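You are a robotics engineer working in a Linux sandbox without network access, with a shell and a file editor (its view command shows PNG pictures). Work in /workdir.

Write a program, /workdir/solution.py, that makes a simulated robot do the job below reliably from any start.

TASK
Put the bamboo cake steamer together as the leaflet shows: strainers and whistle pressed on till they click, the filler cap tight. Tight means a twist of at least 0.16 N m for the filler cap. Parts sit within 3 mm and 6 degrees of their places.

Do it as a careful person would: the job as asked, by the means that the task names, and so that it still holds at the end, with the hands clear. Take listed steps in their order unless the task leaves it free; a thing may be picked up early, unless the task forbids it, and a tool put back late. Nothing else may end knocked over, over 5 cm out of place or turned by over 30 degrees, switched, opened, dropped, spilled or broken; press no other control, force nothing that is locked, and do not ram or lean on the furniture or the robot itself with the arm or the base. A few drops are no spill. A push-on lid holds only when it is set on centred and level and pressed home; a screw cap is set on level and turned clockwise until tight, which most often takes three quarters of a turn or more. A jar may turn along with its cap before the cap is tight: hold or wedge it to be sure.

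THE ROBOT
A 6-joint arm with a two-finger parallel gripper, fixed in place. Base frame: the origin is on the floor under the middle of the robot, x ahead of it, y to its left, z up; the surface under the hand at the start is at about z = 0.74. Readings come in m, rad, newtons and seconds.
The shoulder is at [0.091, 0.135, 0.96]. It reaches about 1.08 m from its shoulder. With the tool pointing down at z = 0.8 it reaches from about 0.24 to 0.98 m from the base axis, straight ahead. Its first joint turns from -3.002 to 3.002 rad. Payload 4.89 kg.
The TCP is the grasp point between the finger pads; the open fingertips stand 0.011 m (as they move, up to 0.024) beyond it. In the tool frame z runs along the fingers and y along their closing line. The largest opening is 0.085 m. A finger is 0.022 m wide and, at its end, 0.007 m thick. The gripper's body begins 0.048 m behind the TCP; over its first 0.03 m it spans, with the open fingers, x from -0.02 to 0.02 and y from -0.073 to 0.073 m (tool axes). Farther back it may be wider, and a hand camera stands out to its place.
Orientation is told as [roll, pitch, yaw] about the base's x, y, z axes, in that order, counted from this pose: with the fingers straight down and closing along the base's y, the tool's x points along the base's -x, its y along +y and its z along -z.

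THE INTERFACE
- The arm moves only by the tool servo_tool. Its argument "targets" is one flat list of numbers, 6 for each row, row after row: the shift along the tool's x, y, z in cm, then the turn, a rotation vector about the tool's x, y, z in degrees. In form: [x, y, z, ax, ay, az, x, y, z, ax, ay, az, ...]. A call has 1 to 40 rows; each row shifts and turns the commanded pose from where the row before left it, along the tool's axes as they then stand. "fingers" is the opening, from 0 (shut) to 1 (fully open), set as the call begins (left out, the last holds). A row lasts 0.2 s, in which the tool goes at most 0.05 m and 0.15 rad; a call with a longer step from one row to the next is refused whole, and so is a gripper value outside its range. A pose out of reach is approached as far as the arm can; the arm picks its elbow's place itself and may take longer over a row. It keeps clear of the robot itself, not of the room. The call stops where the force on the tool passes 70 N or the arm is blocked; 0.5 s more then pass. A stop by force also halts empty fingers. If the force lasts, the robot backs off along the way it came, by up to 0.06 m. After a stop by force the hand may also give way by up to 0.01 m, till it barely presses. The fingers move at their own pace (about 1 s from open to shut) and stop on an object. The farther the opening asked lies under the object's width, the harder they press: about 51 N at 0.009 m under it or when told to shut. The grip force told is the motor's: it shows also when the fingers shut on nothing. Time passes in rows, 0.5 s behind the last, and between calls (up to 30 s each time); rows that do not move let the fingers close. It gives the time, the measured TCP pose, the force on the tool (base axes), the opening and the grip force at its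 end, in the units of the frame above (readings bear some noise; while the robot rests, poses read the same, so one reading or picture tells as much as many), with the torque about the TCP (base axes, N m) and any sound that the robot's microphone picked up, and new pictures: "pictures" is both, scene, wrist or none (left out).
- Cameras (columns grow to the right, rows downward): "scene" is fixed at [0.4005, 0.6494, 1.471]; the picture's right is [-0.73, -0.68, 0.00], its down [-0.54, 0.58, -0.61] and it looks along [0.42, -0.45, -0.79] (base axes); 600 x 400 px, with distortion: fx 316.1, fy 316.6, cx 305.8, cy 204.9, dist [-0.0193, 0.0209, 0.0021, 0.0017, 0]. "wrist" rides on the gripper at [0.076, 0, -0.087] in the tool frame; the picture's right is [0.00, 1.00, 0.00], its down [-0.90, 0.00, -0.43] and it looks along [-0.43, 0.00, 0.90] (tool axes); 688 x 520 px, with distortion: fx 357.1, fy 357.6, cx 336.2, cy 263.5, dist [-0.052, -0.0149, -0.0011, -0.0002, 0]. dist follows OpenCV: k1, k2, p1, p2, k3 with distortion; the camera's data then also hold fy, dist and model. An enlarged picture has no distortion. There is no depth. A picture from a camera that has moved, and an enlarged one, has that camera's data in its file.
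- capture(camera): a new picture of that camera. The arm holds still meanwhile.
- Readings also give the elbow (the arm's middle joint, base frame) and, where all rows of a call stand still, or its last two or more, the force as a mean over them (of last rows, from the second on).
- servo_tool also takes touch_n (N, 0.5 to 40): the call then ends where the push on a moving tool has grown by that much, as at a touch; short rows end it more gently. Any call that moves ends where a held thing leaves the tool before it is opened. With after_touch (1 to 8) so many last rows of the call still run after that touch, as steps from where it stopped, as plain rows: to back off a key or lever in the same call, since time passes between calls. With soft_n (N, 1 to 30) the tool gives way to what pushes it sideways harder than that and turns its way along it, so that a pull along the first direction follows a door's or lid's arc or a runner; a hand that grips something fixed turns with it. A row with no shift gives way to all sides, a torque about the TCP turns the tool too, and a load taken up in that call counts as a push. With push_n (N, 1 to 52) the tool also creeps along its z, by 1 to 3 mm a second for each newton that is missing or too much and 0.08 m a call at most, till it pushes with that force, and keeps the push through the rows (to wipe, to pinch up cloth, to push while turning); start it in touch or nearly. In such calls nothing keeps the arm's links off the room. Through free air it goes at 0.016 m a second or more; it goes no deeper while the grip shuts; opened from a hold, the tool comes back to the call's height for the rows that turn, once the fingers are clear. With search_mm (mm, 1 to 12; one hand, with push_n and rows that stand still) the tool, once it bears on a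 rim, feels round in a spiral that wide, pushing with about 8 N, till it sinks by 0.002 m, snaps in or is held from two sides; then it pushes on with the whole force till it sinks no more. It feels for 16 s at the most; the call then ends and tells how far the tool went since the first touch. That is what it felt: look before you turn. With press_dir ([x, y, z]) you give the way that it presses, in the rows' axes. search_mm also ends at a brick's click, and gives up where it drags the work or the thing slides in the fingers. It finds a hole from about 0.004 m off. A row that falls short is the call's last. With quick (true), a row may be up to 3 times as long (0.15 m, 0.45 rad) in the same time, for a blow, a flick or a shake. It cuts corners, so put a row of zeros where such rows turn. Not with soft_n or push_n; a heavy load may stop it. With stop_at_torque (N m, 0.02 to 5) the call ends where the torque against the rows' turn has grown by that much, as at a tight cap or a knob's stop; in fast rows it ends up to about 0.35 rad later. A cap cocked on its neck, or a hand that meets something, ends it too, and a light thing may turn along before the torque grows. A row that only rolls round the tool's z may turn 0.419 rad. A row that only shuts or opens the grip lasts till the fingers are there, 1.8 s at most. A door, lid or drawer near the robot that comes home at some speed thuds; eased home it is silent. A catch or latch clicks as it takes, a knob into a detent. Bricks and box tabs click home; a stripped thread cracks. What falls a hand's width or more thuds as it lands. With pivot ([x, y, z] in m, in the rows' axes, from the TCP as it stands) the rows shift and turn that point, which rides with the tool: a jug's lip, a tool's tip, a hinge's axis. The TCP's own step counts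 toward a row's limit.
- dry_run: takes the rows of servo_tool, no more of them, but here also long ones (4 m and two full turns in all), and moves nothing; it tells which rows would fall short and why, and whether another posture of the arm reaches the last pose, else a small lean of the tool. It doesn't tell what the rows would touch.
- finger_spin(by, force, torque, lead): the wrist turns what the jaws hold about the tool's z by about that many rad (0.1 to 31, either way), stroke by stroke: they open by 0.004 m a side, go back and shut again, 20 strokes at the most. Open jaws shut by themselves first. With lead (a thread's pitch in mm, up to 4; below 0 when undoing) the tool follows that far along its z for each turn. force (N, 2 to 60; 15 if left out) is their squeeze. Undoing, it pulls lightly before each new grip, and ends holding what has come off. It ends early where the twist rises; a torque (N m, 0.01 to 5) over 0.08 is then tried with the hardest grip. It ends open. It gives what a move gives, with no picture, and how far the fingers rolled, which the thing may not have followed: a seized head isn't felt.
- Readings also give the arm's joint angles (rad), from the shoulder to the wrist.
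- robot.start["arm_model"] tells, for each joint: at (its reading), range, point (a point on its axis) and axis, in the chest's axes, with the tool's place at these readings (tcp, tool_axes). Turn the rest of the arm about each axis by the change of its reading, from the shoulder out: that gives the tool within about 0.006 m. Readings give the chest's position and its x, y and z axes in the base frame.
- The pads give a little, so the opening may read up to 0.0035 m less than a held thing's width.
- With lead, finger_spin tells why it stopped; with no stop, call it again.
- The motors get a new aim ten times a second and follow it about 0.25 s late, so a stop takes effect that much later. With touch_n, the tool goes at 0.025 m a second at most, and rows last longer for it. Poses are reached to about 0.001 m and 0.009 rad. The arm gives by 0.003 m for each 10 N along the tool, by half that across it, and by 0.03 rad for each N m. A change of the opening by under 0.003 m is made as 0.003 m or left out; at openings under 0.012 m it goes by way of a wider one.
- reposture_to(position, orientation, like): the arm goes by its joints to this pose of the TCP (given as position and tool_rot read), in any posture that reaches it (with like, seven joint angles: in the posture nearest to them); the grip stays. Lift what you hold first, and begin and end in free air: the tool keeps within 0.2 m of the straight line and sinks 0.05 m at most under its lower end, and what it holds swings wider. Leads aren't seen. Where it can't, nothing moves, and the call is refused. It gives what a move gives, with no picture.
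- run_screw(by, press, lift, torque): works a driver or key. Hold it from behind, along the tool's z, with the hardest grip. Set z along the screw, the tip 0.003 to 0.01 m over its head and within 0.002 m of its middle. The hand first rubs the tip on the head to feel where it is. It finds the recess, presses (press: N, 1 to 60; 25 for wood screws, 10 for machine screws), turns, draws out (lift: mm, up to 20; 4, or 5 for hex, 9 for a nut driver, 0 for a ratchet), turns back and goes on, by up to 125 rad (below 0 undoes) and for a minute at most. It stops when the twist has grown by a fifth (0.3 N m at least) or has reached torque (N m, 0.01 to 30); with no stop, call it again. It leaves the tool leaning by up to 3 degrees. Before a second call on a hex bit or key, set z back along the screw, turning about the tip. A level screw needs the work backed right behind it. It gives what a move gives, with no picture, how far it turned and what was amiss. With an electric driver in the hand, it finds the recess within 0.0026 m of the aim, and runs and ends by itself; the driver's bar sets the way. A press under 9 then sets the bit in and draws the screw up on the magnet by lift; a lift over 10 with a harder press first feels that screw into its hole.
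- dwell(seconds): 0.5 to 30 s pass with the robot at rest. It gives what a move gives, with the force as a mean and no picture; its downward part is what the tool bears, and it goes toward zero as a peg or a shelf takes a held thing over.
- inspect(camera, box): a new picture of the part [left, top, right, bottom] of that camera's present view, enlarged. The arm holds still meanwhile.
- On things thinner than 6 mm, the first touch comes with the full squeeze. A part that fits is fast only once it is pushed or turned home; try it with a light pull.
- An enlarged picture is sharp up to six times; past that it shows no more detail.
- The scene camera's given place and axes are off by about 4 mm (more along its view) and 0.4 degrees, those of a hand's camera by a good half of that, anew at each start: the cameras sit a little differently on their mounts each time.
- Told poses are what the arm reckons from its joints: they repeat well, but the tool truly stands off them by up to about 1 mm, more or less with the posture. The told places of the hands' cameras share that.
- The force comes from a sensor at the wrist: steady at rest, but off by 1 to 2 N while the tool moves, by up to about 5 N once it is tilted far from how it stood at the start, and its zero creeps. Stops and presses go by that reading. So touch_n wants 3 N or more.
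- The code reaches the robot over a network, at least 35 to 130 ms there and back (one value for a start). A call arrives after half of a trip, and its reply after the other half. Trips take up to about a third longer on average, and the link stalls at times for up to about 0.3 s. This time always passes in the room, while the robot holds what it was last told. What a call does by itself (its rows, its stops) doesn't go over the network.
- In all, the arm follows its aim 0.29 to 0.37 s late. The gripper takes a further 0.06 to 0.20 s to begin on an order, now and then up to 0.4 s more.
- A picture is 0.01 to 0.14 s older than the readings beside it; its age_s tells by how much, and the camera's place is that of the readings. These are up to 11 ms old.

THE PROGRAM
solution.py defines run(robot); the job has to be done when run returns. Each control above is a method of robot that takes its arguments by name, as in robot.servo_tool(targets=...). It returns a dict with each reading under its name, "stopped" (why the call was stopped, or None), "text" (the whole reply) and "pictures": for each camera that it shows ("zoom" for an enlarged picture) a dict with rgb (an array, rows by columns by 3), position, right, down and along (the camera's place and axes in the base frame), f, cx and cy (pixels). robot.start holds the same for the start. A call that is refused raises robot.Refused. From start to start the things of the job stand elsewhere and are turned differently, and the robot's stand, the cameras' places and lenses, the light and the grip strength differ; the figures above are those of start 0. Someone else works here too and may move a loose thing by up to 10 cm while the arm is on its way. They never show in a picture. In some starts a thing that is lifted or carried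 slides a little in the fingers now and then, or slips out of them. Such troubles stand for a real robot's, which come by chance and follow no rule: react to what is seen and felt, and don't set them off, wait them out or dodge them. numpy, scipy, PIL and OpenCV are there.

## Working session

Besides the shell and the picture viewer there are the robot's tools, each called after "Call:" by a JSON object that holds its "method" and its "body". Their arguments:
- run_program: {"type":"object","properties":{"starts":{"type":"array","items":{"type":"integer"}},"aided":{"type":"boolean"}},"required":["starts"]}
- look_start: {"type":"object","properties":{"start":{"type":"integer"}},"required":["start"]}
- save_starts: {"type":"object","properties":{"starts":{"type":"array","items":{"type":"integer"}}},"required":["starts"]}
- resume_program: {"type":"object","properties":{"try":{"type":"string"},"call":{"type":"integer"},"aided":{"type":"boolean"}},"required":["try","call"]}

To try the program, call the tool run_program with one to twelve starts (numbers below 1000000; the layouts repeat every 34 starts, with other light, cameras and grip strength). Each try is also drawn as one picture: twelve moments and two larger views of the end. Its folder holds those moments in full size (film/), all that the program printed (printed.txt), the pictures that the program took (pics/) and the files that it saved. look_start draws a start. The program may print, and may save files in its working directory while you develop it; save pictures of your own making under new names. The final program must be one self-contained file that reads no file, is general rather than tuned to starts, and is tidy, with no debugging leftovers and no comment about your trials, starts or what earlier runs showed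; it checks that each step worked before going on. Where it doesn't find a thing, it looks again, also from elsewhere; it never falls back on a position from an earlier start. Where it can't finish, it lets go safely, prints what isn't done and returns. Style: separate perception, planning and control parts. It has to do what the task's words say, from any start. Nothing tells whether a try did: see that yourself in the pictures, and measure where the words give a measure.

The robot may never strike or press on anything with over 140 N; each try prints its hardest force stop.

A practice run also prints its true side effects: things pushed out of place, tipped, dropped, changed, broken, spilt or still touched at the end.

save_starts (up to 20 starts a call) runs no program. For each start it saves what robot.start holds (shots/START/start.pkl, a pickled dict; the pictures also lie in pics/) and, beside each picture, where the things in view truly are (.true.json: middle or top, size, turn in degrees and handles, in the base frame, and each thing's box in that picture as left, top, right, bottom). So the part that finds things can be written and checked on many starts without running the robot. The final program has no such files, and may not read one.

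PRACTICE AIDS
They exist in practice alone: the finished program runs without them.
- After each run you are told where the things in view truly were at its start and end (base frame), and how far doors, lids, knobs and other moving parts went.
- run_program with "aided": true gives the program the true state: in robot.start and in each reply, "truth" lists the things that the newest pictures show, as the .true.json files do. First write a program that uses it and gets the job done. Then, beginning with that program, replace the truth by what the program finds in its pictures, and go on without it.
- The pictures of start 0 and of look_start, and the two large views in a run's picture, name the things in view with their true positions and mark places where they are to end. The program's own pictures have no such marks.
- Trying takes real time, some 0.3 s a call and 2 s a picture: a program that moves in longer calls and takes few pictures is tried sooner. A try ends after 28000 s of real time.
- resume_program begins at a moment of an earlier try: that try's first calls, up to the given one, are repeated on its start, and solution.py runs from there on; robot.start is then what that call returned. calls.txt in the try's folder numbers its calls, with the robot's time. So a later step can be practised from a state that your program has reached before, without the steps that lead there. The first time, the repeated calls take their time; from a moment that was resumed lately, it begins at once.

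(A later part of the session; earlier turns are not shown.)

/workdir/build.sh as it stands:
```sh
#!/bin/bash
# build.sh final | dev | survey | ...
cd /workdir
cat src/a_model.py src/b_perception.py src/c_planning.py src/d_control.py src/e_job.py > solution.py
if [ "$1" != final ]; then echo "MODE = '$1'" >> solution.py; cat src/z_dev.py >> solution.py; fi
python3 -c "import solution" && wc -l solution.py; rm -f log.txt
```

```bash
cd /workdir && ls runs | tail -12 && tail -3 solution.py && mkdir -p keep && cp solution.py keep/solution_017.py && cp -r src keep/src_017 && cat src/z_dev.py
```

```text
016_start118
016_start119
017_start138
017_start146
017_start147
017_start148
017_start149
017_start150
017_start151
017_start152
017_start153
017_start154

def run(robot):
    Job(robot).run()


# ---------------------------------------------------------------- development only
import pickle, time, traceback, sys
np.set_printoptions(precision=4, suppress=True, linewidth=200)
NAMES = {s.name: s for s in KIT}
LOG = open('log.txt', 'w')
def say(*a):
    print(*a, file=LOG, flush=True)
def mm(x): return np.round(np.array(x) * 1000, 1)

class Spy:
    def __init__(s, robot):
        s.robot = robot; s.start = robot.start; s.Refused = robot.Refused; s.n = 0; s.rec = []; s.truth = robot.start.get('truth'); s.job = None; s.known = {}
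    def __getattr__(s, name):
        def call(**k):
            r = getattr(s.robot, name)(**k); s.n += 1
            f = sys._getframe(1); stack = []
            while f and f.f_code.co_name != 'run':
                stack.append(f.f_code.co_name); f = f.f_back
            where = '<'.join(x for x in stack if x not in ('follow', 'picture', 'look', 'wrapped', 'mount', 'assemble', '<listcomp>'))
            if name == 'servo_tool':
                opts = {a: (round(b, 3) if isinstance(b, float) else b) for a, b in k.items() if a not in ('targets', 'press_dir')}
                say(s.n, 't%.0f' % r['t'], where, len(k['targets']) // 6, opts or '', 'p', np.array(r['position']), 'F', np.round(r['contact_force'], 1), 'M', np.round(r['moment'], 2), 'gap', r['finger_gap'],
                    ('STOP ' + r['stopped'][:200]) if r['stopped'] else '', ('HEARD %s' % r['heard']) if 'heard' in r else '', 'OUT OF REACH ' + r['text'][:300].replace('\n', ' ') if 'out of reach' in r['text'] else '')
            if r.get('pictures'):
                if r.get('truth') is not None: s.truth = r['truth']
                j = s.job
                s.rec.append(dict(n=s.n, where=where, truth=r.get('truth'), tool=j.arm.pose, gap=j.arm.gap, cams=list(r['pictures']), boiler=j.scene.boiler, mounted=[STEPS.index(m) for m in j.scene.mounted],
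                                  load=None if j.load is None else (j.load.shape.name, j.load.pose), loose=[(p.shape.name, p.pose) for p in j.scene.loose], err=j.mount_error))
                say(s.n, 'PIC', len(s.rec) - 1, where)
            return r
        return call

def instrument(spy):
    G = globals()
    def wrap(name, after, owner=None):
        f = getattr(owner, name) if owner else G[name]
        def wrapped(*a, **k):
            r = f(*a, **k); after(r, *a); return r
        if owner: setattr(owner, name, wrapped)
        else: G[name] = wrapped
    def versus(p, truth=None):
        c = [t for t in (truth or spy.truth or []) if t['name'] in NAMES]
        text = '%s %s t%d' % (p.shape.name, np.round(p.middle[:2], 3), round(tilt_of(p.pose) / DEG))
        if not c: return text
        t = min(c, key=lambda t: np.linalg.norm(p.middle - t['centre'])); d = np.linalg.norm(p.middle - t['centre'])
        wrong = t['name'] != p.shape.name or d > 0.008 or abs(t['tilt'] - tilt_of(p.pose) / DEG) > 15
        return text + ' e%.1f' % (d * 1000) + (' WRONG(%s t%s)' % (t['name'], t['tilt']) if wrong else '')
    def scene_read(r, views, scene):
        truth = [t for rec in spy.rec[-len(views):] for t in rec['truth'] or []]
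        say('   SCENE', len(views), 'missing', [s.name for s in scene.missing()], 'boiler', np.round(scene.boiler[:2, 3], 4), 'leaflet' if scene.floor_plan.leaflet is not None else 'NOLEAFLET', 'strays', [np.round(p.middle, 3) for p in scene.strays], '|', '; '.join(versus(p, truth) for p in scene.loose))
    wrap('read_scene', scene_read)
    wrap('calibrate', lambda r, *a: say('   CALIB', mm(r[:3, 3]), np.round(Rotation.from_matrix(r[:3, :3]).as_rotvec() / DEG, 2)))
    wrap('refresh', lambda r, *a: say('   SEEN', '; '.join(versus(p) for p in r)))
    def held(r, view, load):
        p, m = r
        say('   HELD', versus(Part(p.shape, view.tool @ p.pose)), 'match %.2f' % m, *(('SLID', mm(p.middle - load.middle), round(angle_between(p.pose, load.pose) / DEG, 1)) if p is not load else ()))
    wrap('fit_held', held)
    wrap('in_place', lambda r, v, sc, st: say('   INPLACE', st, r))
    def boiler(r, job, view):
        for t in spy.truth or []:
            if t['name'] == 'putu boiler': say('   BOILER err', mm(job.scene.boiler[:2, 3] - t['centre'][:2]))
    wrap('locate_boiler', boiler, Job)
    def mounted(r, job, step):
        c = [t for t in spy.truth or [] if t['name'] == step.shape.name]
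        goal = Part(step.shape, job.scene.place(step.spot, step.home)).middle
        t = min(c, key=lambda t: np.linalg.norm(goal - t['centre'])) if c else None
        say('===== DONE', step, *((mm(t['centre'] - goal), 'tilt', t['tilt']) if t else ()))
    wrap('mount', mounted, Job)
    def shout(*a):
        import builtins
        builtins.print(*a); say('!!!!!', *a)
        e = sys.exc_info()[1]
        if e is not None and not isinstance(e, Setback): builtins.print('CRASH', traceback.format_exc()[-700:]); say(traceback.format_exc())
    G['print'] = lambda *a, **k: (__import__('builtins').print(*a, **k) if k else shout(*a))

def dropping(job, spy):
    import random
    rnd = random.Random(int(abs(spy.start['position'][0]) * 1e4 + spy.start['pictures']['wrist']['rgb'].sum()))
    todo = [rnd.choice([s for s in STEPS if s.shape is shape]) for shape in (CAP, STRAINER, STRAINER, SHORT_TUBE, TALL_TUBE, LID, LID)] + ([STEPS[1]] if rnd.random() < 0.4 else [])
    follow = job.arm.follow
    def wrapped(poses, opening=None, rest=0, **k):
        f = sys._getframe(1); names = [f.f_code.co_name, f.f_back.f_code.co_name, f.f_back.f_back.f_code.co_name]
        step = next((s for s in STEPS if s not in job.done), None)
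        if names == ['travel', 'look_at', 'slide_on'] and step in todo and len(poses) > 8:
            todo.remove(step); cut = rnd.randrange(4, len(poses) - 1)
            follow(poses[:cut])
            aim = job.arm.aim
            job.arm.slide(shift(z=0.01) @ aim @ turn('y', rnd.uniform(-0.3, 0.3)) @ turn('x', rnd.uniform(-0.15, 0.15)))
            say('!!!!! DROP', step, job.arm.pose[:3, 3], 'over deck' if job.scene.support_under(job.arm.pose[:3, 3]) == DECK_Z else '')
            job.arm.set_fingers(job.width + 12 * MM); job.arm.set_fingers(0.0); job.arm.slide(aim)
            return 'dropped'
        return follow(poses, opening, rest, **k)
    job.arm.follow = wrapped

def scatter(job, spy):
    """lays parts out in odd attitudes before the job"""
    import random
    rnd = random.Random(int(abs(spy.start['position'][0]) * 1e4 + spy.start['pictures']['wrist']['rgb'].sum()))
    job.survey()
    wanted = [(CAP, rnd.choice([(90, 180), (90, 180), (90,)])), (STRAINER, (90, 180)), (STRAINER, (90,)), (LID, (55, 105)), (rnd.choice([SHORT_TUBE, TALL_TUBE]), (90,))]
    for shape, tilts in wanted:
        try:
            part = rnd.choice([p for p in job.scene.loose if p.shape is shape and tilt_of(p.pose) < 0.1])
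            for tilt in tilts[-1:] if shape is LID else tilts:
                for _ in range(40):
                    spot = rnd.choice(job.planner.free_spots(part, 12))
                    rest = shape.resting(*spot + (5 * MM * UP if shape is LID else 0), tilt * DEG, rnd.uniform(0, 6.28))
                    if (tr := job.planner.transfer(part, rest)) and tr.cost < 12: break
                if not tr: raise Setback('no way')
                part, tr = job.approach(part, tr); tr = tr or job.planner.transfer(part, rest)
                job.pick_up(part, tr); job.put_down(rest, tr.place); part = job.scene.loose[-1]
            say('!!!!! LAID', shape.name, tilts, part.middle)
        except Exception as e:
            say('!!!!! NOT LAID', shape.name, repr(e)); job.free_the_hand(); job.survey()
    job.survey()

def run(robot):
    spy = Spy(robot); t0 = time.time()
    instrument(spy)
    job = spy.job = Job(spy)
    if MODE == 'drop': dropping(job, spy)
    try:
        if MODE == 'scatter': scatter(job, spy)
        job.run()
    except Exception:
        print(traceback.format_exc()[-900:])
    finally:
        pickle.dump(spy.rec, open('rec.pkl', 'wb'))
        print('calls %d pics %d real %.0f cpu %.0f' % (spy.n, len(spy.rec), time.time() - t0, time.process_time()))
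```

View /workdir/runs/017_start153/film.png

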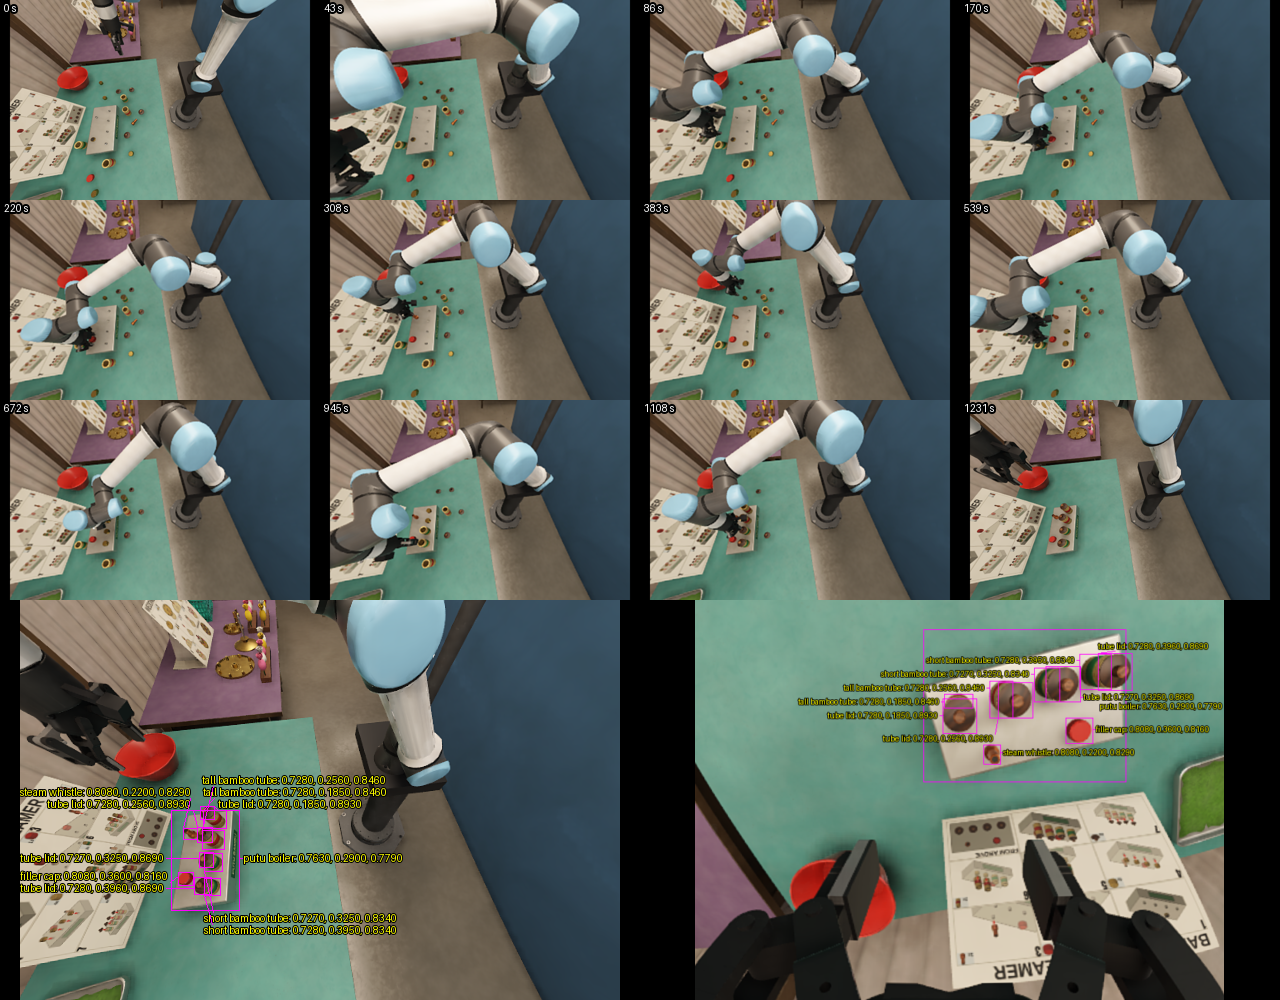

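```bash
cd /workdir && ./build.sh scatter
```

```text
2099 solution.py
```

Call:
{"method": "run_program", "body": {"starts": [155,156,157,158,159,160], "aided": true}}

```text
start 155: the program ran to its end; ended at 1552 s after 653 calls; force stops 0; side effects: none; picture: runs/018_start155/film.png
truly, at the start (base frame, m): putu boiler middle [0.658, 0.422, 0.779], turned 91.0 degrees; short bamboo tube middle [0.738, 0.679, 0.768], turned 171.0 degrees; tube lid middle [0.5, 0.329, 0.755], turned 172.0 degrees; short bamboo tube middle [0.442, 0.172, 0.768], turned 9.0 degrees; tube lid middle [0.805, 0.387, 0.755], turned 163.0 degrees; tall bamboo tube middle [0.611, 0.806, 0.78], turned 44.0 degrees; tube lid middle [0.613, 0.73, 0.755], turned 58.0 degrees; tall bamboo tube middle [0.823, 0.224, 0.78], turned 11.0 degrees; tube lid middle [0.534, 0.177, 0.755], turned 146.0 degrees; brass strainer middle [0.469, 0.715, 0.75], turned -179.0 degrees; brass strainer middle [0.517, 0.389, 0.75], turned -77.0 degrees; brass strainer middle [0.378, 0.538, 0.75], turned -52.0 degrees; brass strainer middle [0.604, 0.031, 0.75], turned -86.0 degrees; filler cap middle [0.788, 0.549, 0.749], turned -3.0 degrees; steam whistle middle [0.655, 0.194, 0.751], turned 66.0 degrees
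truly, at the end (base frame, m): putu boiler middle [0.657, 0.423, 0.779], turned 90.0 degrees; short bamboo tube middle [0.692, 0.388, 0.834], turned 20.0 degrees; tube lid middle [0.691, 0.529, 0.893], turned -3.0 degrees; short bamboo tube middle [0.692, 0.318, 0.834], turned -59.0 degrees; tube lid middle [0.691, 0.459, 0.893], turned 20.0 degrees; tall bamboo tube middle [0.691, 0.458, 0.846], turned -105.0 degrees; tube lid middle [0.691, 0.389, 0.869], turned 104.0 degrees; tall bamboo tube middle [0.691, 0.528, 0.846], turned 48.0 degrees; tube lid middle [0.692, 0.318, 0.869], turned -147.0 degrees; filler cap middle [0.612, 0.352, 0.816], turned -94.0 degrees; steam whistle middle [0.612, 0.492, 0.829], turned -164.0 degrees
The steamer is put together.
calls 653 pics 99 real 1550 cpu 115

start 156: the program ran to its end; ended at 1495 s after 658 calls; force stops 0; side effects: none; picture: runs/018_start156/film.png
truly, at the start (base frame, m): putu boiler middle [0.661, 0.302, 0.779], turned -90.0 degrees; short bamboo tube middle [0.56, 0.63, 0.768], turned 168.0 degrees; tube lid middle [0.463, 0.204, 0.755], turned 172.0 degrees; short bamboo tube middle [0.8, 0.35, 0.768], turned -150.0 degrees; tube lid middle [0.789, 0.2, 0.755], turned -86.0 degrees; tall bamboo tube middle [0.563, 0.55, 0.78], turned 94.0 degrees; tube lid middle [0.466, 0.141, 0.755], turned -11.0 degrees; tall bamboo tube middle [0.785, 0.12, 0.78], turned 76.0 degrees; tube lid middle [0.467, 0.279, 0.755], turned -40.0 degrees; brass strainer middle [0.479, 0.499, 0.75], turned -144.0 degrees; brass strainer middle [0.608, -0.098, 0.75], turned -102.0 degrees; brass strainer middle [0.451, 0.623, 0.75], turned -9.0 degrees; brass strainer middle [0.528, 0.186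, 0.75], turned 20.0 degrees; filler cap middle [0.437, 0.37, 0.749], turned 84.0 degrees; steam whistle middle [0.744, 0.011, 0.751], turned 145.0 degrees
truly, at the end (base frame, m): putu boiler middle [0.661, 0.305, 0.779], turned -90.0 degrees; short bamboo tube middle [0.626, 0.34, 0.834], turned -45.0 degrees; tube lid middle [0.626, 0.341, 0.869], turned 171.0 degrees; short bamboo tube middle [0.626, 0.41, 0.834], turned -38.0 degrees; tube lid middle [0.626, 0.201, 0.893], turned 109.0 degrees; tall bamboo tube middle [0.626, 0.271, 0.846], turned 134.0 degrees; tube lid middle [0.626, 0.271, 0.893], turned 78.0 degrees; tall bamboo tube middle [0.626, 0.201, 0.846], turned -176.0 degrees; tube lid middle [0.626, 0.41, 0.869], turned -33.0 degrees; filler cap middle [0.706, 0.375, 0.816], turned 176.0 degrees; steam whistle middle [0.706, 0.235, 0.829], turned -60.0 degrees; steamer leaflet middle [0.948, 0.24, 0.873], turned -89.0 degrees
The steamer is put together.
calls 658 pics 107 real 1448 cpu 113

start 157: the program ran to its end; ended at 1434 s after 630 calls; force stops 0; side effects: none; picture: runs/018_start157/film.png
truly, at the start (base frame, m): putu boiler middle [0.552, -0.512, 0.779], turned -132.0 degrees; short bamboo tube middle [0.511, -0.36, 0.768], turned 72.0 degrees; tube lid middle [0.327, -0.587, 0.755], turned 42.0 degrees; short bamboo tube middle [0.427, -0.809, 0.768], turned 170.0 degrees; tube lid middle [0.575, -0.234, 0.755], turned 114.0 degrees; tall bamboo tube middle [0.693, -0.57, 0.78], turned -21.0 degrees; tube lid middle [0.375, -0.346, 0.755], turned 40.0 degrees; tall bamboo tube middle [0.403, -0.442, 0.78], turned -150.0 degrees; tube lid middle [0.215, -0.515, 0.755], turned -73.0 degrees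; brass strainer middle [0.803, -0.384, 0.75], turned -178.0 degrees; brass strainer middle [0.33, -0.466, 0.75], turned 160.0 degrees; brass strainer middle [0.738, -0.501, 0.75], turned 160.0 degrees; brass strainer middle [0.302, -0.72, 0.75], turned -48.0 degrees; filler cap middle [0.713, -0.265, 0.749], turned -42.0 degrees; steam whistle middle [0.401, -0.708, 0.751], turned 100.0 degrees
truly, at the end (base frame, m): putu boiler middle [0.552, -0.512, 0.779], turned -132.0 degrees; short bamboo tube middle [0.597, -0.411, 0.834], turned 15.0 degrees; tube lid middle [0.455, -0.566, 0.893], turned -104.0 degrees; short bamboo tube middle [0.551, -0.463, 0.834], turned 115.0 degrees; tube lid middle [0.596, -0.412, 0.869], turned 19.0 degrees; tall bamboo tube middle [0.455, -0.565, 0.846], turned 2.0 degrees; tube lid middle [0.503, -0.514, 0.893], turned -26.0 degrees; tall bamboo tube middle [0.503, -0.514, 0.846], turned 130.0 degrees; tube lid middle [0.551, -0.462, 0.869], turned -117.0 degrees; filler cap middle [0.633, -0.491, 0.816], turned 111.0 degrees; steam whistle middle [0.538, -0.594, 0.829], turned 111.0 degrees
The steamer is put together.
calls 630 pics 96 real 1383 cpu 112

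start 158: the program ran to its end; ended at 1379 s after 643 calls; force stops 0; side effects: none; picture: runs/018_start158/film.png
truly, at the start (base frame, m): putu boiler middle [0.705, 0.326, 0.779], turned -90.0 degrees; short bamboo tube middle [0.617, 0.597, 0.768], turned 64.0 degrees; tube lid middle [0.46, 0.498, 0.755], turned 127.0 degrees; short bamboo tube middle [0.821, 0.076, 0.768], turned -9.0 degrees; tube lid middle [0.415, 0.235, 0.755], turned -169.0 degrees; tall bamboo tube middle [0.825, 0.668, 0.78], turned 125.0 degrees; tube lid middle [0.553, 0.304, 0.755], turned 29.0 degrees; tall bamboo tube middle [0.843, 0.188, 0.78], turned 17.0 degrees; tube lid middle [0.44, 0.31, 0.755], turned 26.0 degrees; brass strainer middle [0.889, 0.544, 0.75], turned 28.0 degrees; brass strainer middle [0.58, 0.086, 0.75], turned 154.0 degrees; brass strainer middle [0.7, 0.591, 0.75], turned 59.0 degrees; brass strainer middle [0.504, -0.005, 0.75], turned 61.0 degrees; filler cap middle [0.842, 0.455, 0.749], turned -166.0 degrees; steam whistle middle [0.759, -0.053, 0.751], turned 100.0 degrees
truly, at the end (base frame, m): putu boiler middle [0.705, 0.326, 0.779], turned -90.0 degrees; short bamboo tube middle [0.67, 0.362, 0.834], turned -15.0 degrees; tube lid middle [0.671, 0.361, 0.869], turned -168.0 degrees; short bamboo tube middle [0.67, 0.432, 0.834], turned 172.0 degrees; tube lid middle [0.671, 0.432, 0.869], turned -94.0 degrees; tall bamboo tube middle [0.67, 0.222, 0.846], turned -167.0 degrees; tube lid middle [0.67, 0.291, 0.893], turned 126.0 degrees; tall bamboo tube middle [0.67, 0.292, 0.846], turned 106.0 degrees; tube lid middle [0.67, 0.222, 0.893], turned -132.0 degrees; filler cap middle [0.75, 0.396, 0.816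], turned -125.0 degrees; steam whistle middle [0.75, 0.256, 0.829], turned -82.0 degrees; steamer leaflet middle [0.988, 0.262, 0.873], turned -89.0 degrees
tube lid 2: the fingers did not close on the tube lid
The steamer is put together.
calls 643 pics 111 real 1306 cpu 103

start 159: the program ran to its end; ended at 1397 s after 607 calls; force stops 0; side effects: none; picture: runs/018_start159/film.png
truly, at the start (base frame, m): putu boiler middle [0.758, 0.347, 0.779], turned -76.0 degrees; short bamboo tube middle [0.786, 0.66, 0.768], turned 170.0 degrees; tube lid middle [0.431, 0.315, 0.755], turned -73.0 degrees; short bamboo tube middle [0.751, 0.135, 0.768], turned -34.0 degrees; tube lid middle [0.569, 0.239, 0.755], turned -19.0 degrees; tall bamboo tube middle [0.724, 0.563, 0.78], turned 150.0 degrees; tube lid middle [0.81, 0.586, 0.755], turned 67.0 degrees; tall bamboo tube middle [0.522, 0.127, 0.78], turned 110.0 degrees; tube lid middle [0.644, 0.064, 0.755], turned 111.0 degrees; brass strainer middle [0.629, 0.688, 0.75], turned -168.0 degrees; brass strainer middle [0.435, 0.106, 0.75], turned 135.0 degrees; brass strainer middle [0.583, 0.561, 0.75], turned -50.0 degrees; brass strainer middle [0.777, -0.017, 0.75], turned 87.0 degrees; filler cap middle [0.524, 0.386, 0.749], turned -22.0 degrees; steam whistle middle [0.831, 0.104, 0.751], turned 60.0 degrees
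truly, at the end (base frame, m): putu boiler middle [0.757, 0.347, 0.779], turned -76.0 degrees; short bamboo tube middle [0.715, 0.373, 0.834], turned -65.0 degrees; tube lid middle [0.698, 0.441, 0.869], turned 8.0 degrees; short bamboo tube middle [0.698, 0.441, 0.834], turned -3.0 degrees; tube lid middle [0.748, 0.238, 0.893], turned -63.0 degrees; tall bamboo tube middle [0.748, 0.237, 0.846], turned -25.0 degrees; tube lid middle [0.731, 0.306, 0.893], turned 118.0 degrees; tall bamboo tube middle [0.731, 0.305, 0.846], turned 41.0 degrees; tube lid middle [0.715, 0.372, 0.869], turned -143.0 degrees; filler cap middle [0.784, 0.426, 0.816], turned 83.0 degrees; steam whistle middle [0.818, 0.29, 0.829], turned -177.0 degrees; steamer leaflet middle [0.99, 0.342, 0.873], turned -91.0 degrees
The steamer is put together.
calls 607 pics 87 real 1379 cpu 99

start 160: the program ran to its end; ended at 2395 s after 1022 calls; force stops 0; side effects: none; picture: runs/018_start160/film.png
truly, at the start (base frame, m): putu boiler middle [0.839, -0.278, 0.779], turned -138.0 degrees; short bamboo tube middle [0.617, -0.156, 0.768], turned -103.0 degrees; tube lid middle [0.668, -0.449, 0.755], turned -38.0 degrees; short bamboo tube middle [0.739, -0.494, 0.768], turned 59.0 degrees; tube lid middle [1.024, -0.117, 0.755], turned -54.0 degrees; tall bamboo tube middle [0.841, -0.072, 0.78], turned -44.0 degrees; tube lid middle [0.808, 0.035, 0.755], turned 152.0 degrees; tall bamboo tube middle [0.635, -0.51, 0.78], turned -64.0 degrees; tube lid middle [0.445, -0.404, 0.755], turned -13.0 degrees; brass strainer middle [1.046, -0.204, 0.75], turned -94.0 degrees; brass strainer middle [0.598, -0.23, 0.75], turned -54.0 degrees; brass strainer middle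 [1.086, -0.05, 0.75], turned 94.0 degrees; brass strainer middle [0.733, -0.118, 0.75], turned -41.0 degrees; filler cap middle [0.921, 0.022, 0.749], turned -109.0 degrees; steam whistle middle [0.709, -0.219, 0.751], turned -164.0 degrees
truly, at the end (base frame, m): putu boiler middle [0.839, -0.279, 0.779], turned -138.0 degrees; short bamboo tube middle [0.842, -0.229, 0.834], turned -123.0 degrees; tube lid middle [0.842, -0.229, 0.869], turned 5.0 degrees; short bamboo tube middle [0.893, -0.182, 0.834], turned 42.0 degrees; tube lid middle [0.79, -0.276, 0.893], turned 171.0 degrees; tall bamboo tube middle [0.738, -0.323, 0.846], turned -112.0 degrees; tube lid middle [0.894, -0.183, 0.869], turned 152.0 degrees; tall bamboo tube middle [0.79, -0.276, 0.846], turned 30.0 degrees; tube lid middle [0.739, -0.322, 0.893], turned -28.0 degrees; filler cap middle [0.921, -0.265, 0.816], turned -144.0 degrees; steam whistle middle [0.817, -0.359, 0.829], turned 133.0 degrees
brass strainer 1: the brass strainer has slipped out of the fingers
short bamboo tube 1: the short bamboo tube has slipped out of the fingers
tall bamboo tube 4: the tall bamboo tube has slipped out of the fingers
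tube lid 2: the tube lid has slipped out of the fingers
tube lid 3: the tube lid has slipped out of the fingers
tube lid 4: the tube lid has slipped out of the fingers
The steamer is put together.
calls 1022 pics 229 real 2264 cpu 315
```

```bash
cd /workdir && ./build.sh final && cmp solution.py keep/solution_017.py && echo same && cd work && python3 sm.py 018 | cut -c1-260 | head -120; grep -c -i "blocked" ../runs/018_*/log.txt; grep -c "OUT OF REACH" ../runs/018_*/log.txt
```

```text
1967 solution.py
same
018_start155 t 1552 done 14 err 1.1/2.1 searches 2 
    69 NOT LAID filler cap Setback('no way')
    142 LAID brass strainer (90, 180) [0.38   0.6    0.7505]
    157 LAID brass strainer (90,) [0.36  0.3   0.755]
    170 LAID tube lid (55, 105) [ 0.46   -0.06    0.7641]
    185 LAID tall bamboo tube (90,) [0.46  0.38  0.761]
018_start156 t 1495 done 14 err 1.2/2.1 searches 2 
    73 NOT LAID filler cap Setback('no way')
    155 LAID brass strainer (90, 180) [0.4    0.46   0.7505]
    172 LAID brass strainer (90,) [ 0.38  -0.26   0.755]
    191 LAID tube lid (55, 105) [ 0.7    -0.22    0.7641]
    209 LAID short bamboo tube (90,) [ 0.62  -0.28   0.761]
    431 SEEN ['SEEN brass strainer [ 0.387 -0.255] t0 e9.2 WRONG(brass strainer t90)']
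    442 SEEN ['SEEN brass strainer [ 0.387 -0.254] t0 e9.9 WRONG(brass strainer t90)']
    505 HELD brass strainer [0.626 0.259] t30 e1.0 match 0.62 SLID [-1.3  0.  -1.8] 0.4
018_start157 t 1434 done 14 err 1.1/1.9 searches 1 
    82 LAID filler cap (90, 180) [ 0.74   -0.22    0.7495]
    111 LAID brass strainer (90, 180) [ 0.84   -0.08    0.7505]
    129 LAID brass strainer (90,) [ 0.56  -0.1    0.755]
    144 LAID tube lid (55, 105) [ 0.18   -0.74    0.7641]
    162 LAID tall bamboo tube (90,) [ 0.08  -0.6    0.761]
    190 SCENE 10 missing ['tube lid'] strays [([ 0.189, -0.734,  0.754])] 
    207 SCENE ['brass strainer [ 0.559 -0.098] t0 e4.5 WRONG(brass strainer t90)']
    417 HELD brass strainer [ 0.461 -0.556] t30 e1.3 match 0.61 SLID [-1.4  0.  -0.7] 0.0
018_start158 t 1379 done 14 err 1.0/1.6 searches 1 
    41 NOT LAID filler cap Setback('no way')
    114 LAID brass strainer (90, 180) [0.52   0.18   0.7505]
    129 LAID brass strainer (90,) [ 0.46  -0.16   0.755]
    142 LAID tube lid (55, 105) [0.52   0.58   0.7641]
    162 LAID short bamboo tube (90,) [0.66  0.06  0.761]
    571 tube lid 2: the fingers did not close on the tube lid
018_start159 t 1397 done 14 err 1.3/2.0 searches 2 
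    70 LAID filler cap (90,) [ 0.44  -0.18   0.757]
    101 LAID brass strainer (90, 180) [0.44   0.48   0.7505]
    116 LAID brass strainer (90,) [0.54  0.4   0.755]
    131 LAID tube lid (55, 105) [ 0.52   -0.04    0.7641]
    149 LAID short bamboo tube (90,) [0.56  0.26  0.761]
    192 SCENE ['brass strainer [0.54  0.407] t0 e7.1 WRONG(brass strainer t90)']
018_start160 t 2395 done 14 err 0.9/1.6 searches 1 
    85 LAID filler cap (90, 180) [0.66   0.     0.7495]
    86 NOT LAID brass strainer Setback('no way')
    125 NOT LAID brass strainer Setback('no way')
    173 LAID tube lid (55, 105) [ 0.32   -0.54    0.7641]
    188 LAID short bamboo tube (90,) [ 0.34  -0.36   0.761]
    220 SCENE 10 missing ['tube lid'] strays [([ 0.318, -0.539,  0.754])] 
    237 SCENE 16 missing ['tube lid'] strays [([ 0.318, -0.539,  0.754])] 
    387 brass strainer 1: the brass strainer has slipped out of the fingers
    424 SCENE 10 missing ['tube lid'] strays [([ 0.317, -0.541,  0.754])] 
    443 SCENE 16 missing ['tube lid'] strays [([ 0.317, -0.541,  0.754])] 
    591 travel<look_at<slide_on HEARD thud 
    592 short bamboo tube 1: the short bamboo tube has slipped out of the fingers
    623 SCENE 10 missing ['tube lid'] strays [([ 0.318, -0.538,  0.754])] 
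    638 SCENE 16 missing ['tube lid'] strays [([ 0.318, -0.538,  0.754])] 
    733 tall bamboo tube 4: the tall bamboo tube has slipped out of the fingers
    764 SCENE 10 missing ['tube lid'] strays [([ 0.316, -0.541,  0.754])] 
    779 SCENE 16 missing ['tube lid'] strays [([ 0.316, -0.541,  0.754])] 
    861 tube lid 2: the tube lid has slipped out of the fingers
    893 SCENE 10 missing ['tube lid'] strays [([ 0.318, -0.539,  0.754])] 
    908 SCENE 16 missing ['tube lid'] strays [([ 0.318, -0.539,  0.754])] 
    968 tube lid 3: the tube lid has slipped out of the fingers
    1006 SCENE 10 missing ['tube lid'] strays [([ 0.317, -0.541,  0.754])] 
    1021 SCENE 16 missing ['tube lid'] strays [([ 0.317, -0.541,  0.754])] 
    1084 travel<put_down<fetch HEARD thud 
    1085 tube lid 4: the tube lid has slipped out of the fingers
../runs/018_start155/log.txt:0
../runs/018_start156/log.txt:0
../runs/018_start157/log.txt:0
../runs/018_start158/log.txt:0
../runs/018_start159/log.txt:0
../runs/018_start160/log.txt:0
../runs/018_start155/log.txt:0
../runs/018_start156/log.txt:0
../runs/018_start157/log.txt:0
../runs/018_start158/log.txt:0
../runs/018_start159/log.txt:0
../runs/018_start160/log.txt:0
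```

```bash
cd /workdir && ./build.sh drop
```

```text
2099 solution.py
```

Call:
{"method": "run_program", "body": {"starts": [161,162,163,164,165,166], "aided": true}}

```text
start 161: the program ran to its end; ended at 2091 s after 1023 calls; force stops 0; side effects: none; picture: runs/019_start161/film.png
truly, at the start (base frame, m): putu boiler middle [0.663, 0.39, 0.779], turned -90.0 degrees; short bamboo tube middle [0.748, 0.738, 0.768], turned -26.0 degrees; tube lid middle [0.433, 0.669, 0.755], turned 13.0 degrees; short bamboo tube middle [0.693, 0.165, 0.768], turned -158.0 degrees; tube lid middle [0.805, 0.331, 0.755], turned -90.0 degrees; tall bamboo tube middle [0.557, 0.595, 0.78], turned -63.0 degrees; tube lid middle [0.528, 0.376, 0.755], turned -32.0 degrees; tall bamboo tube middle [0.841, 0.146, 0.78], turned 55.0 degrees; tube lid middle [0.393, 0.44, 0.755], turned -138.0 degrees; brass strainer middle [0.771, 0.598, 0.75], turned -119.0 degrees; brass strainer middle [0.606, 0.17, 0.75], turned -143.0 degrees; brass strainer middle [0.794, 0.405, 0.75], turned -9.0 degrees; brass strainer middle [0.562, 0.101, 0.75], turned 124.0 degrees; filler cap middle [0.629, 0.718, 0.749], turned -118.0 degrees; steam whistle middle [0.47, 0.246, 0.751], turned 28.0 degrees
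truly, at the end (base frame, m): putu boiler middle [0.663, 0.39, 0.779], turned -90.0 degrees; short bamboo tube middle [0.627, 0.495, 0.834], turned 33.0 degrees; tube lid middle [0.628, 0.426, 0.869], turned 51.0 degrees; short bamboo tube middle [0.628, 0.425, 0.834], turned -153.0 degrees; tube lid middle [0.629, 0.286, 0.893], turned -6.0 degrees; tall bamboo tube middle [0.628, 0.355, 0.846], turned -71.0 degrees; tube lid middle [0.628, 0.355, 0.893], turned 66.0 degrees; tall bamboo tube middle [0.628, 0.285, 0.846], turned 161.0 degrees; tube lid middle [0.627, 0.495, 0.869], turned -84.0 degrees; filler cap middle [0.708, 0.46, 0.816], turned 96.0 degrees; steam whistle middle [0.708, 0.32, 0.829], turned -177.0 degrees; steamer leaflet middle [0.953, 0.408, 0.873], turned -92.0 degrees
filler cap: the filler cap has slipped out of the fingers
filler cap: something that may be the filler cap had to be raked into the open
brass strainer 2: the brass strainer has slipped out of the fingers
brass strainer 2: the brass strainer has slipped out of the fingers
short bamboo tube 1: the short bamboo tube has slipped out of the fingers
tall bamboo tube 4: the tall bamboo tube has slipped out of the fingers
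tube lid 3: the tube lid has slipped out of the fingers
tube lid 4: the tube lid is not where it was
tube lid 4: the tube lid has slipped out of the fingers
The steamer is put together.
calls 1023 pics 216 real 2283 cpu 242

start 162: the program ran to its end; ended at 2031 s after 986 calls; force stops 0; side effects: none; picture: runs/019_start162/film.png
truly, at the start (base frame, m): putu boiler middle [0.658, -0.256, 0.779], turned -88.0 degrees; short bamboo tube middle [0.412, -0.131, 0.768], turned 45.0 degrees; tube lid middle [0.396, -0.235, 0.755], turned 144.0 degrees; short bamboo tube middle [0.565, -0.495, 0.768], turned 112.0 degrees; tube lid middle [0.525, -0.403, 0.755], turned -168.0 degrees; tall bamboo tube middle [0.676, 0.008, 0.78], turned -63.0 degrees; tube lid middle [0.798, -0.274, 0.755], turned -5.0 degrees; tall bamboo tube middle [0.695, -0.623, 0.78], turned -19.0 degrees; tube lid middle [0.569, -0.013, 0.755], turned 29.0 degrees; brass strainer middle [0.811, -0.171, 0.75], turned 116.0 degrees; brass strainer middle [0.583, -0.602, 0.75], turned 73.0 degrees; brass strainer middle [0.531, -0.187, 0.75], turned 178.0 degrees; brass strainer middle [0.442, -0.407, 0.75], turned 6.0 degrees; filler cap middle [0.527, -0.136, 0.749], turned -169.0 degrees; steam whistle middle [0.733, -0.486, 0.751], turned 33.0 degrees
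truly, at the end (base frame, m): putu boiler middle [0.658, -0.256, 0.779], turned -88.0 degrees; short bamboo tube middle [0.621, -0.223, 0.834], turned 46.0 degrees; tube lid middle [0.625, -0.363, 0.893], turned 53.0 degrees; short bamboo tube middle [0.619, -0.153, 0.834], turned 116.0 degrees; tube lid middle [0.621, -0.223, 0.869], turned 108.0 degrees; tall bamboo tube middle [0.623, -0.293, 0.846], turned 160.0 degrees; tube lid middle [0.623, -0.293, 0.893], turned -178.0 degrees; tall bamboo tube middle [0.625, -0.362, 0.846], turned -55.0 degrees; tube lid middle [0.618, -0.153, 0.869], turned -15.0 degrees; filler cap middle [0.7, -0.185, 0.816], turned 102.0 degrees; steam whistle middle [0.705, -0.325, 0.829], turned 160.0 degrees
filler cap: the filler cap has slipped out of the fingers
brass strainer 1: the fingers did not close on the brass strainer
brass strainer 1: the brass strainer has slipped out of the fingers
brass strainer 2: the brass strainer has slipped out of the fingers
short bamboo tube 2: the short bamboo tube has slipped out of the fingers
tall bamboo tube 3: the tall bamboo tube has slipped out of the fingers
tube lid 1: the tube lid has slipped out of the fingers
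tube lid 2: the tube lid has slipped out of the fingers
The steamer is put together.
calls 986 pics 205 real 2184 cpu 205

start 163: the program ran to its end; ended at 2359 s after 1150 calls; force stops 0; side effects: none; picture: runs/019_start163/film.png
truly, at the start (base frame, m): putu boiler middle [0.726, 0.359, 0.779], turned 82.0 degrees; short bamboo tube middle [0.506, 0.221, 0.768], turned -178.0 degrees; tube lid middle [0.461, 0.624, 0.755], turned 64.0 degrees; short bamboo tube middle [0.442, 0.16, 0.768], turned -169.0 degrees; tube lid middle [0.467, 0.358, 0.755], turned 84.0 degrees; tall bamboo tube middle [0.746, 0.621, 0.78], turned -89.0 degrees; tube lid middle [0.557, 0.401, 0.755], turned -99.0 degrees; tall bamboo tube middle [0.577, 0.326, 0.78], turned 144.0 degrees; tube lid middle [0.684, 0.151, 0.755], turned -58.0 degrees; brass strainer middle [0.71, 0.703, 0.75], turned 145.0 degrees; brass strainer middle [0.574, 0.06, 0.75], turned 146.0 degrees; brass strainer middle [0.593, 0.517, 0.75], turned -167.0 degrees; brass strainer middle [0.874, 0.116, 0.75], turned 90.0 degrees; filler cap middle [0.487, 0.528, 0.749], turned 98.0 degrees; steam whistle middle [0.632, 0.036, 0.751], turned -178.0 degrees
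truly, at the end (base frame, m): putu boiler middle [0.725, 0.359, 0.779], turned 82.0 degrees; short bamboo tube middle [0.755, 0.32, 0.834], turned -130.0 degrees; tube lid middle [0.745, 0.251, 0.869], turned 101.0 degrees; short bamboo tube middle [0.745, 0.25, 0.834], turned 115.0 degrees; tube lid middle [0.755, 0.32, 0.869], turned 135.0 degrees; tall bamboo tube middle [0.775, 0.459, 0.846], turned -148.0 degrees; tube lid middle [0.774, 0.459, 0.893], turned -117.0 degrees; tall bamboo tube middle [0.765, 0.39, 0.846], turned -126.0 degrees; tube lid middle [0.765, 0.39, 0.893], turned 26.0 degrees; filler cap middle [0.671, 0.296, 0.816], turned 89.0 degrees; steam whistle middle [0.69, 0.435, 0.829], turned 113.0 degrees
filler cap: the filler cap has slipped out of the fingers
brass strainer 2: the brass strainer has slipped out of the fingers
brass strainer 3: the brass strainer has slipped out of the fingers
short bamboo tube 1: the short bamboo tube has slipped out of the fingers
short bamboo tube 2: the short bamboo tube has slipped out of the fingers
tall bamboo tube 4: the tall bamboo tube has slipped out of the fingers
tube lid 1: the tube lid has slipped out of the fingers
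tube lid 3: the tube lid has slipped out of the fingers
tube lid 4: the tube lid had to be raked into the open
tube lid 4: the tube lid had to be raked into the open
tube lid 4: the tube lid has slipped out of the fingers
The steamer is put together.
calls 1150 pics 246 real 2529 cpu 270

start 164: the program ran to its end; ended at 1610 s after 747 calls; force stops 0; side effects: putu strainer2 on the floor; picture: runs/019_start164/film.png
truly, at the start (base frame, m): putu boiler middle [0.713, 0.29, 0.779], turned -90.0 degrees; short bamboo tube middle [0.798, 0.527, 0.768], turned 69.0 degrees; tube lid middle [0.636, 0.49, 0.755], turned 21.0 degrees; short bamboo tube middle [0.821, -0.077, 0.768], turned 173.0 degrees; tube lid middle [0.842, 0.422, 0.755], turned 19.0 degrees; tall bamboo tube middle [0.476, 0.548, 0.78], turned -81.0 degrees; tube lid middle [0.563, 0.262, 0.755], turned 15.0 degrees; tall bamboo tube middle [0.683, -0.075, 0.78], turned -3.0 degrees; tube lid middle [0.567, 0.132, 0.755], turned -85.0 degrees; brass strainer middle [0.729, 0.531, 0.75], turned -23.0 degrees; brass strainer middle [0.742, -0.047, 0.75], turned -68.0 degrees; brass strainer middle [0.456, 0.344, 0.75], turned -104.0 degrees; brass strainer middle [0.495, 0.093, 0.75], turned -176.0 degrees; filler cap middle [0.741, 0.659, 0.749], turned -61.0 degrees; steam whistle middle [0.726, 0.047, 0.751], turned -146.0 degrees
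truly, at the end (base frame, m): putu boiler middle [0.713, 0.29, 0.779], turned -90.0 degrees; short bamboo tube middle [0.798, 0.527, 0.768], turned 69.0 degrees; tube lid middle [0.636, 0.49, 0.755], turned 21.0 degrees; short bamboo tube middle [0.821, -0.077, 0.768], turned 173.0 degrees; tube lid middle [0.842, 0.422, 0.755], turned 19.0 degrees; tall bamboo tube middle [0.476, 0.548, 0.78], turned -81.0 degrees; tube lid middle [0.563, 0.262, 0.755], turned 15.0 degrees; tall bamboo tube middle [0.683, -0.075, 0.78], turned -3.0 degrees; tube lid middle [0.567, 0.132, 0.755], turned -85.0 degrees; brass strainer middle [0.678, 0.325, 0.817], turned 29.0 degrees; brass strainer middle [0.678, 0.255, 0.817], turned -150.0 degrees; brass strainer middle [0.678, 0.395, 0.817], turned 108.0 degrees; filler cap middle [0.758, 0.36, 0.816], turned 146.0 degrees; steam whistle middle [0.758, 0.22, 0.829], turned -161.0 degrees
filler cap: the filler cap has slipped out of the fingers
brass strainer 1: the brass strainer has slipped out of the fingers
brass strainer 4: no brass strainer is in sight
brass strainer 4: there is no way to get at the unknown thing
brass strainer 4: there is no way to get at the unknown thing
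brass strainer 4: there is no way to get at the unknown thing
brass strainer 4: no brass strainer is in sight
brass strainer 4: there is no way to get at the unknown thing
brass strainer 4: no brass strainer is in sight
Not done: brass strainer 4, short bamboo tube 1, short bamboo tube 2, tall bamboo tube 3, tall bamboo tube 4, tube lid 1, tube lid 2, tube lid 3, tube lid 4
calls 747 pics 186 real 1663 cpu 293

start 165: the program ran to its end; ended at 1382 s after 704 calls; force stops 0; side effects: none; picture: runs/019_start165/film.png
truly, at the start (base frame, m): putu boiler middle [0.658, 0.494, 0.779], turned -91.0 degrees; short bamboo tube middle [0.573, 0.812, 0.768], turned -66.0 degrees; tube lid middle [0.452, 0.49, 0.755], turned 58.0 degrees; short bamboo tube middle [0.345, 0.344, 0.768], turned -58.0 degrees; tube lid middle [0.485, 0.199, 0.755], turned -91.0 degrees; tall bamboo tube middle [0.4, 0.64, 0.78], turned -137.0 degrees; tube lid middle [0.517, 0.601, 0.755], turned 174.0 degrees; tall bamboo tube middle [0.792, 0.42, 0.78], turned -109.0 degrees; tube lid middle [0.707, 0.269, 0.755], turned -159.0 degrees; brass strainer middle [0.51, 0.707, 0.75], turned -126.0 degrees; brass strainer middle [0.778, 0.296, 0.75], turned -86.0 degrees; brass strainer middle [0.582, 0.737, 0.75], turned -5.0 degrees; brass strainer middle [0.532, 0.417, 0.75], turned -102.0 degrees; filler cap middle [0.73, 0.695, 0.749], turned 129.0 degrees; steam whistle middle [0.485, 0.333, 0.751], turned -85.0 degrees
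truly, at the end (base frame, m): putu boiler middle [0.658, 0.494, 0.779], turned -91.0 degrees; short bamboo tube middle [0.573, 0.812, 0.768], turned -66.0 degrees; tube lid middle [0.452, 0.49, 0.755], turned 58.0 degrees; short bamboo tube middle [0.345, 0.344, 0.768], turned -58.0 degrees; tube lid middle [0.485, 0.199, 0.755], turned -91.0 degrees; tall bamboo tube middle [0.4, 0.64, 0.78], turned -137.0 degrees; tube lid middle [0.517, 0.601, 0.755], turned 174.0 degrees; tall bamboo tube middle [0.792, 0.42, 0.78], turned -109.0 degrees; tube lid middle [0.707, 0.269, 0.755], turned -159.0 degrees; brass strainer middle [0.51, 0.707, 0.75], turned -126.0 degrees; brass strainer middle [0.778, 0.296, 0.75], turned -86.0 degrees; brass strainer middle [0.582, 0.737, 0.75], turned -5.0 degrees; brass strainer middle [0.532, 0.417, 0.75], turned -102.0 degrees; filler cap middle [0.821, 0.763, 0.75], turned 46.0 degrees; steam whistle middle [0.485, 0.333, 0.751], turned -85.0 degrees
filler cap: the filler cap has slipped out of the fingers
filler cap: there is no way to get at the filler cap
filler cap: there is no way to get at the filler cap
filler cap: there is no way to get at the filler cap
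filler cap: there is no way to get at the filler cap
filler cap: there is no way to get at the filler cap
filler cap: there is no way to get at the filler cap
filler cap: there is no way to get at the filler cap
filler cap: there is no way to get at the filler cap
filler cap: there is no way to get at the filler cap
filler cap: there is no way to get at the filler cap
filler cap: there is no way to get at the filler cap
filler cap: there is no way to get at the filler cap
filler cap: there is no way to get at the filler cap
filler cap: there is no way to get at the filler cap
Not done: filler cap, steam whistle, brass strainer 1, brass strainer 2, brass strainer 3, brass strainer 4, short bamboo tube 1, short bamboo tube 2, tall bamboo tube 3, tall bamboo tube 4, tube lid 1, tube lid 2, tube lid 3, tube lid 4
calls 704 pics 200 real 1318 cpu 255

start 166: the program ran to its end; ended at 2505 s after 1166 calls; force stops 0; side effects: none; picture: runs/019_start166/film.png
truly, at the start (base frame, m): putu boiler middle [0.712, 0.309, 0.779], turned -90.0 degrees; short bamboo tube middle [0.846, 0.414, 0.768], turned -133.0 degrees; tube lid middle [0.614, 0.113, 0.755], turned 29.0 degrees; short bamboo tube middle [0.783, 0.074, 0.768], turned 13.0 degrees; tube lid middle [0.696, 0.024, 0.755], turned 36.0 degrees; tall bamboo tube middle [0.738, 0.604, 0.78], turned -87.0 degrees; tube lid middle [0.503, 0.297, 0.755], turned -167.0 degrees; tall bamboo tube middle [0.542, 0.189, 0.78], turned -179.0 degrees; tube lid middle [0.572, 0.323, 0.755], turned 28.0 degrees; brass strainer middle [0.53, 0.635, 0.75], turned 107.0 degrees; brass strainer middle [0.835, -0.041, 0.75], turned -117.0 degrees; brass strainer middle [0.576, 0.531, 0.75], turned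 79.0 degrees; brass strainer middle [0.628, 0.047, 0.75], turned -96.0 degrees; filler cap middle [0.808, 0.607, 0.749], turned -109.0 degrees; steam whistle middle [0.769, -0.104, 0.751], turned 5.0 degrees
truly, at the end (base frame, m): putu boiler middle [0.713, 0.309, 0.779], turned -91.0 degrees; short bamboo tube middle [0.68, 0.415, 0.834], turned -20.0 degrees; tube lid middle [0.679, 0.275, 0.893], turned 41.0 degrees; short bamboo tube middle [0.679, 0.344, 0.834], turned 121.0 degrees; tube lid middle [0.679, 0.415, 0.869], turned 158.0 degrees; tall bamboo tube middle [0.679, 0.275, 0.846], turned -40.0 degrees; tube lid middle [0.678, 0.205, 0.893], turned -165.0 degrees; tall bamboo tube middle [0.678, 0.205, 0.846], turned 104.0 degrees; tube lid middle [0.68, 0.344, 0.869], turned 109.0 degrees; filler cap middle [0.759, 0.379, 0.816], turned -149.0 degrees; steam whistle middle [0.758, 0.239, 0.829], turned -158.0 degrees; steamer leaflet middle [0.993, 0.258, 0.873], turned -91.0 degrees
filler cap: the filler cap has slipped out of the fingers
brass strainer 1: the brass strainer has slipped out of the fingers
brass strainer 4: the brass strainer has slipped out of the fingers
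brass strainer 4: the brass strainer has slipped out of the fingers
short bamboo tube 1: the short bamboo tube has slipped out of the fingers
tall bamboo tube 3: the tall bamboo tube has slipped out of the fingers
tube lid 1: the tube lid has slipped out of the fingers
tube lid 1: the tube lid has slipped out of the fingers
tube lid 2: the tube lid has slipped out of the fingers
tube lid 4: the tube lid has slipped out of the fingers
The steamer is put together.
calls 1166 pics 256 real 2739 cpu 334
```

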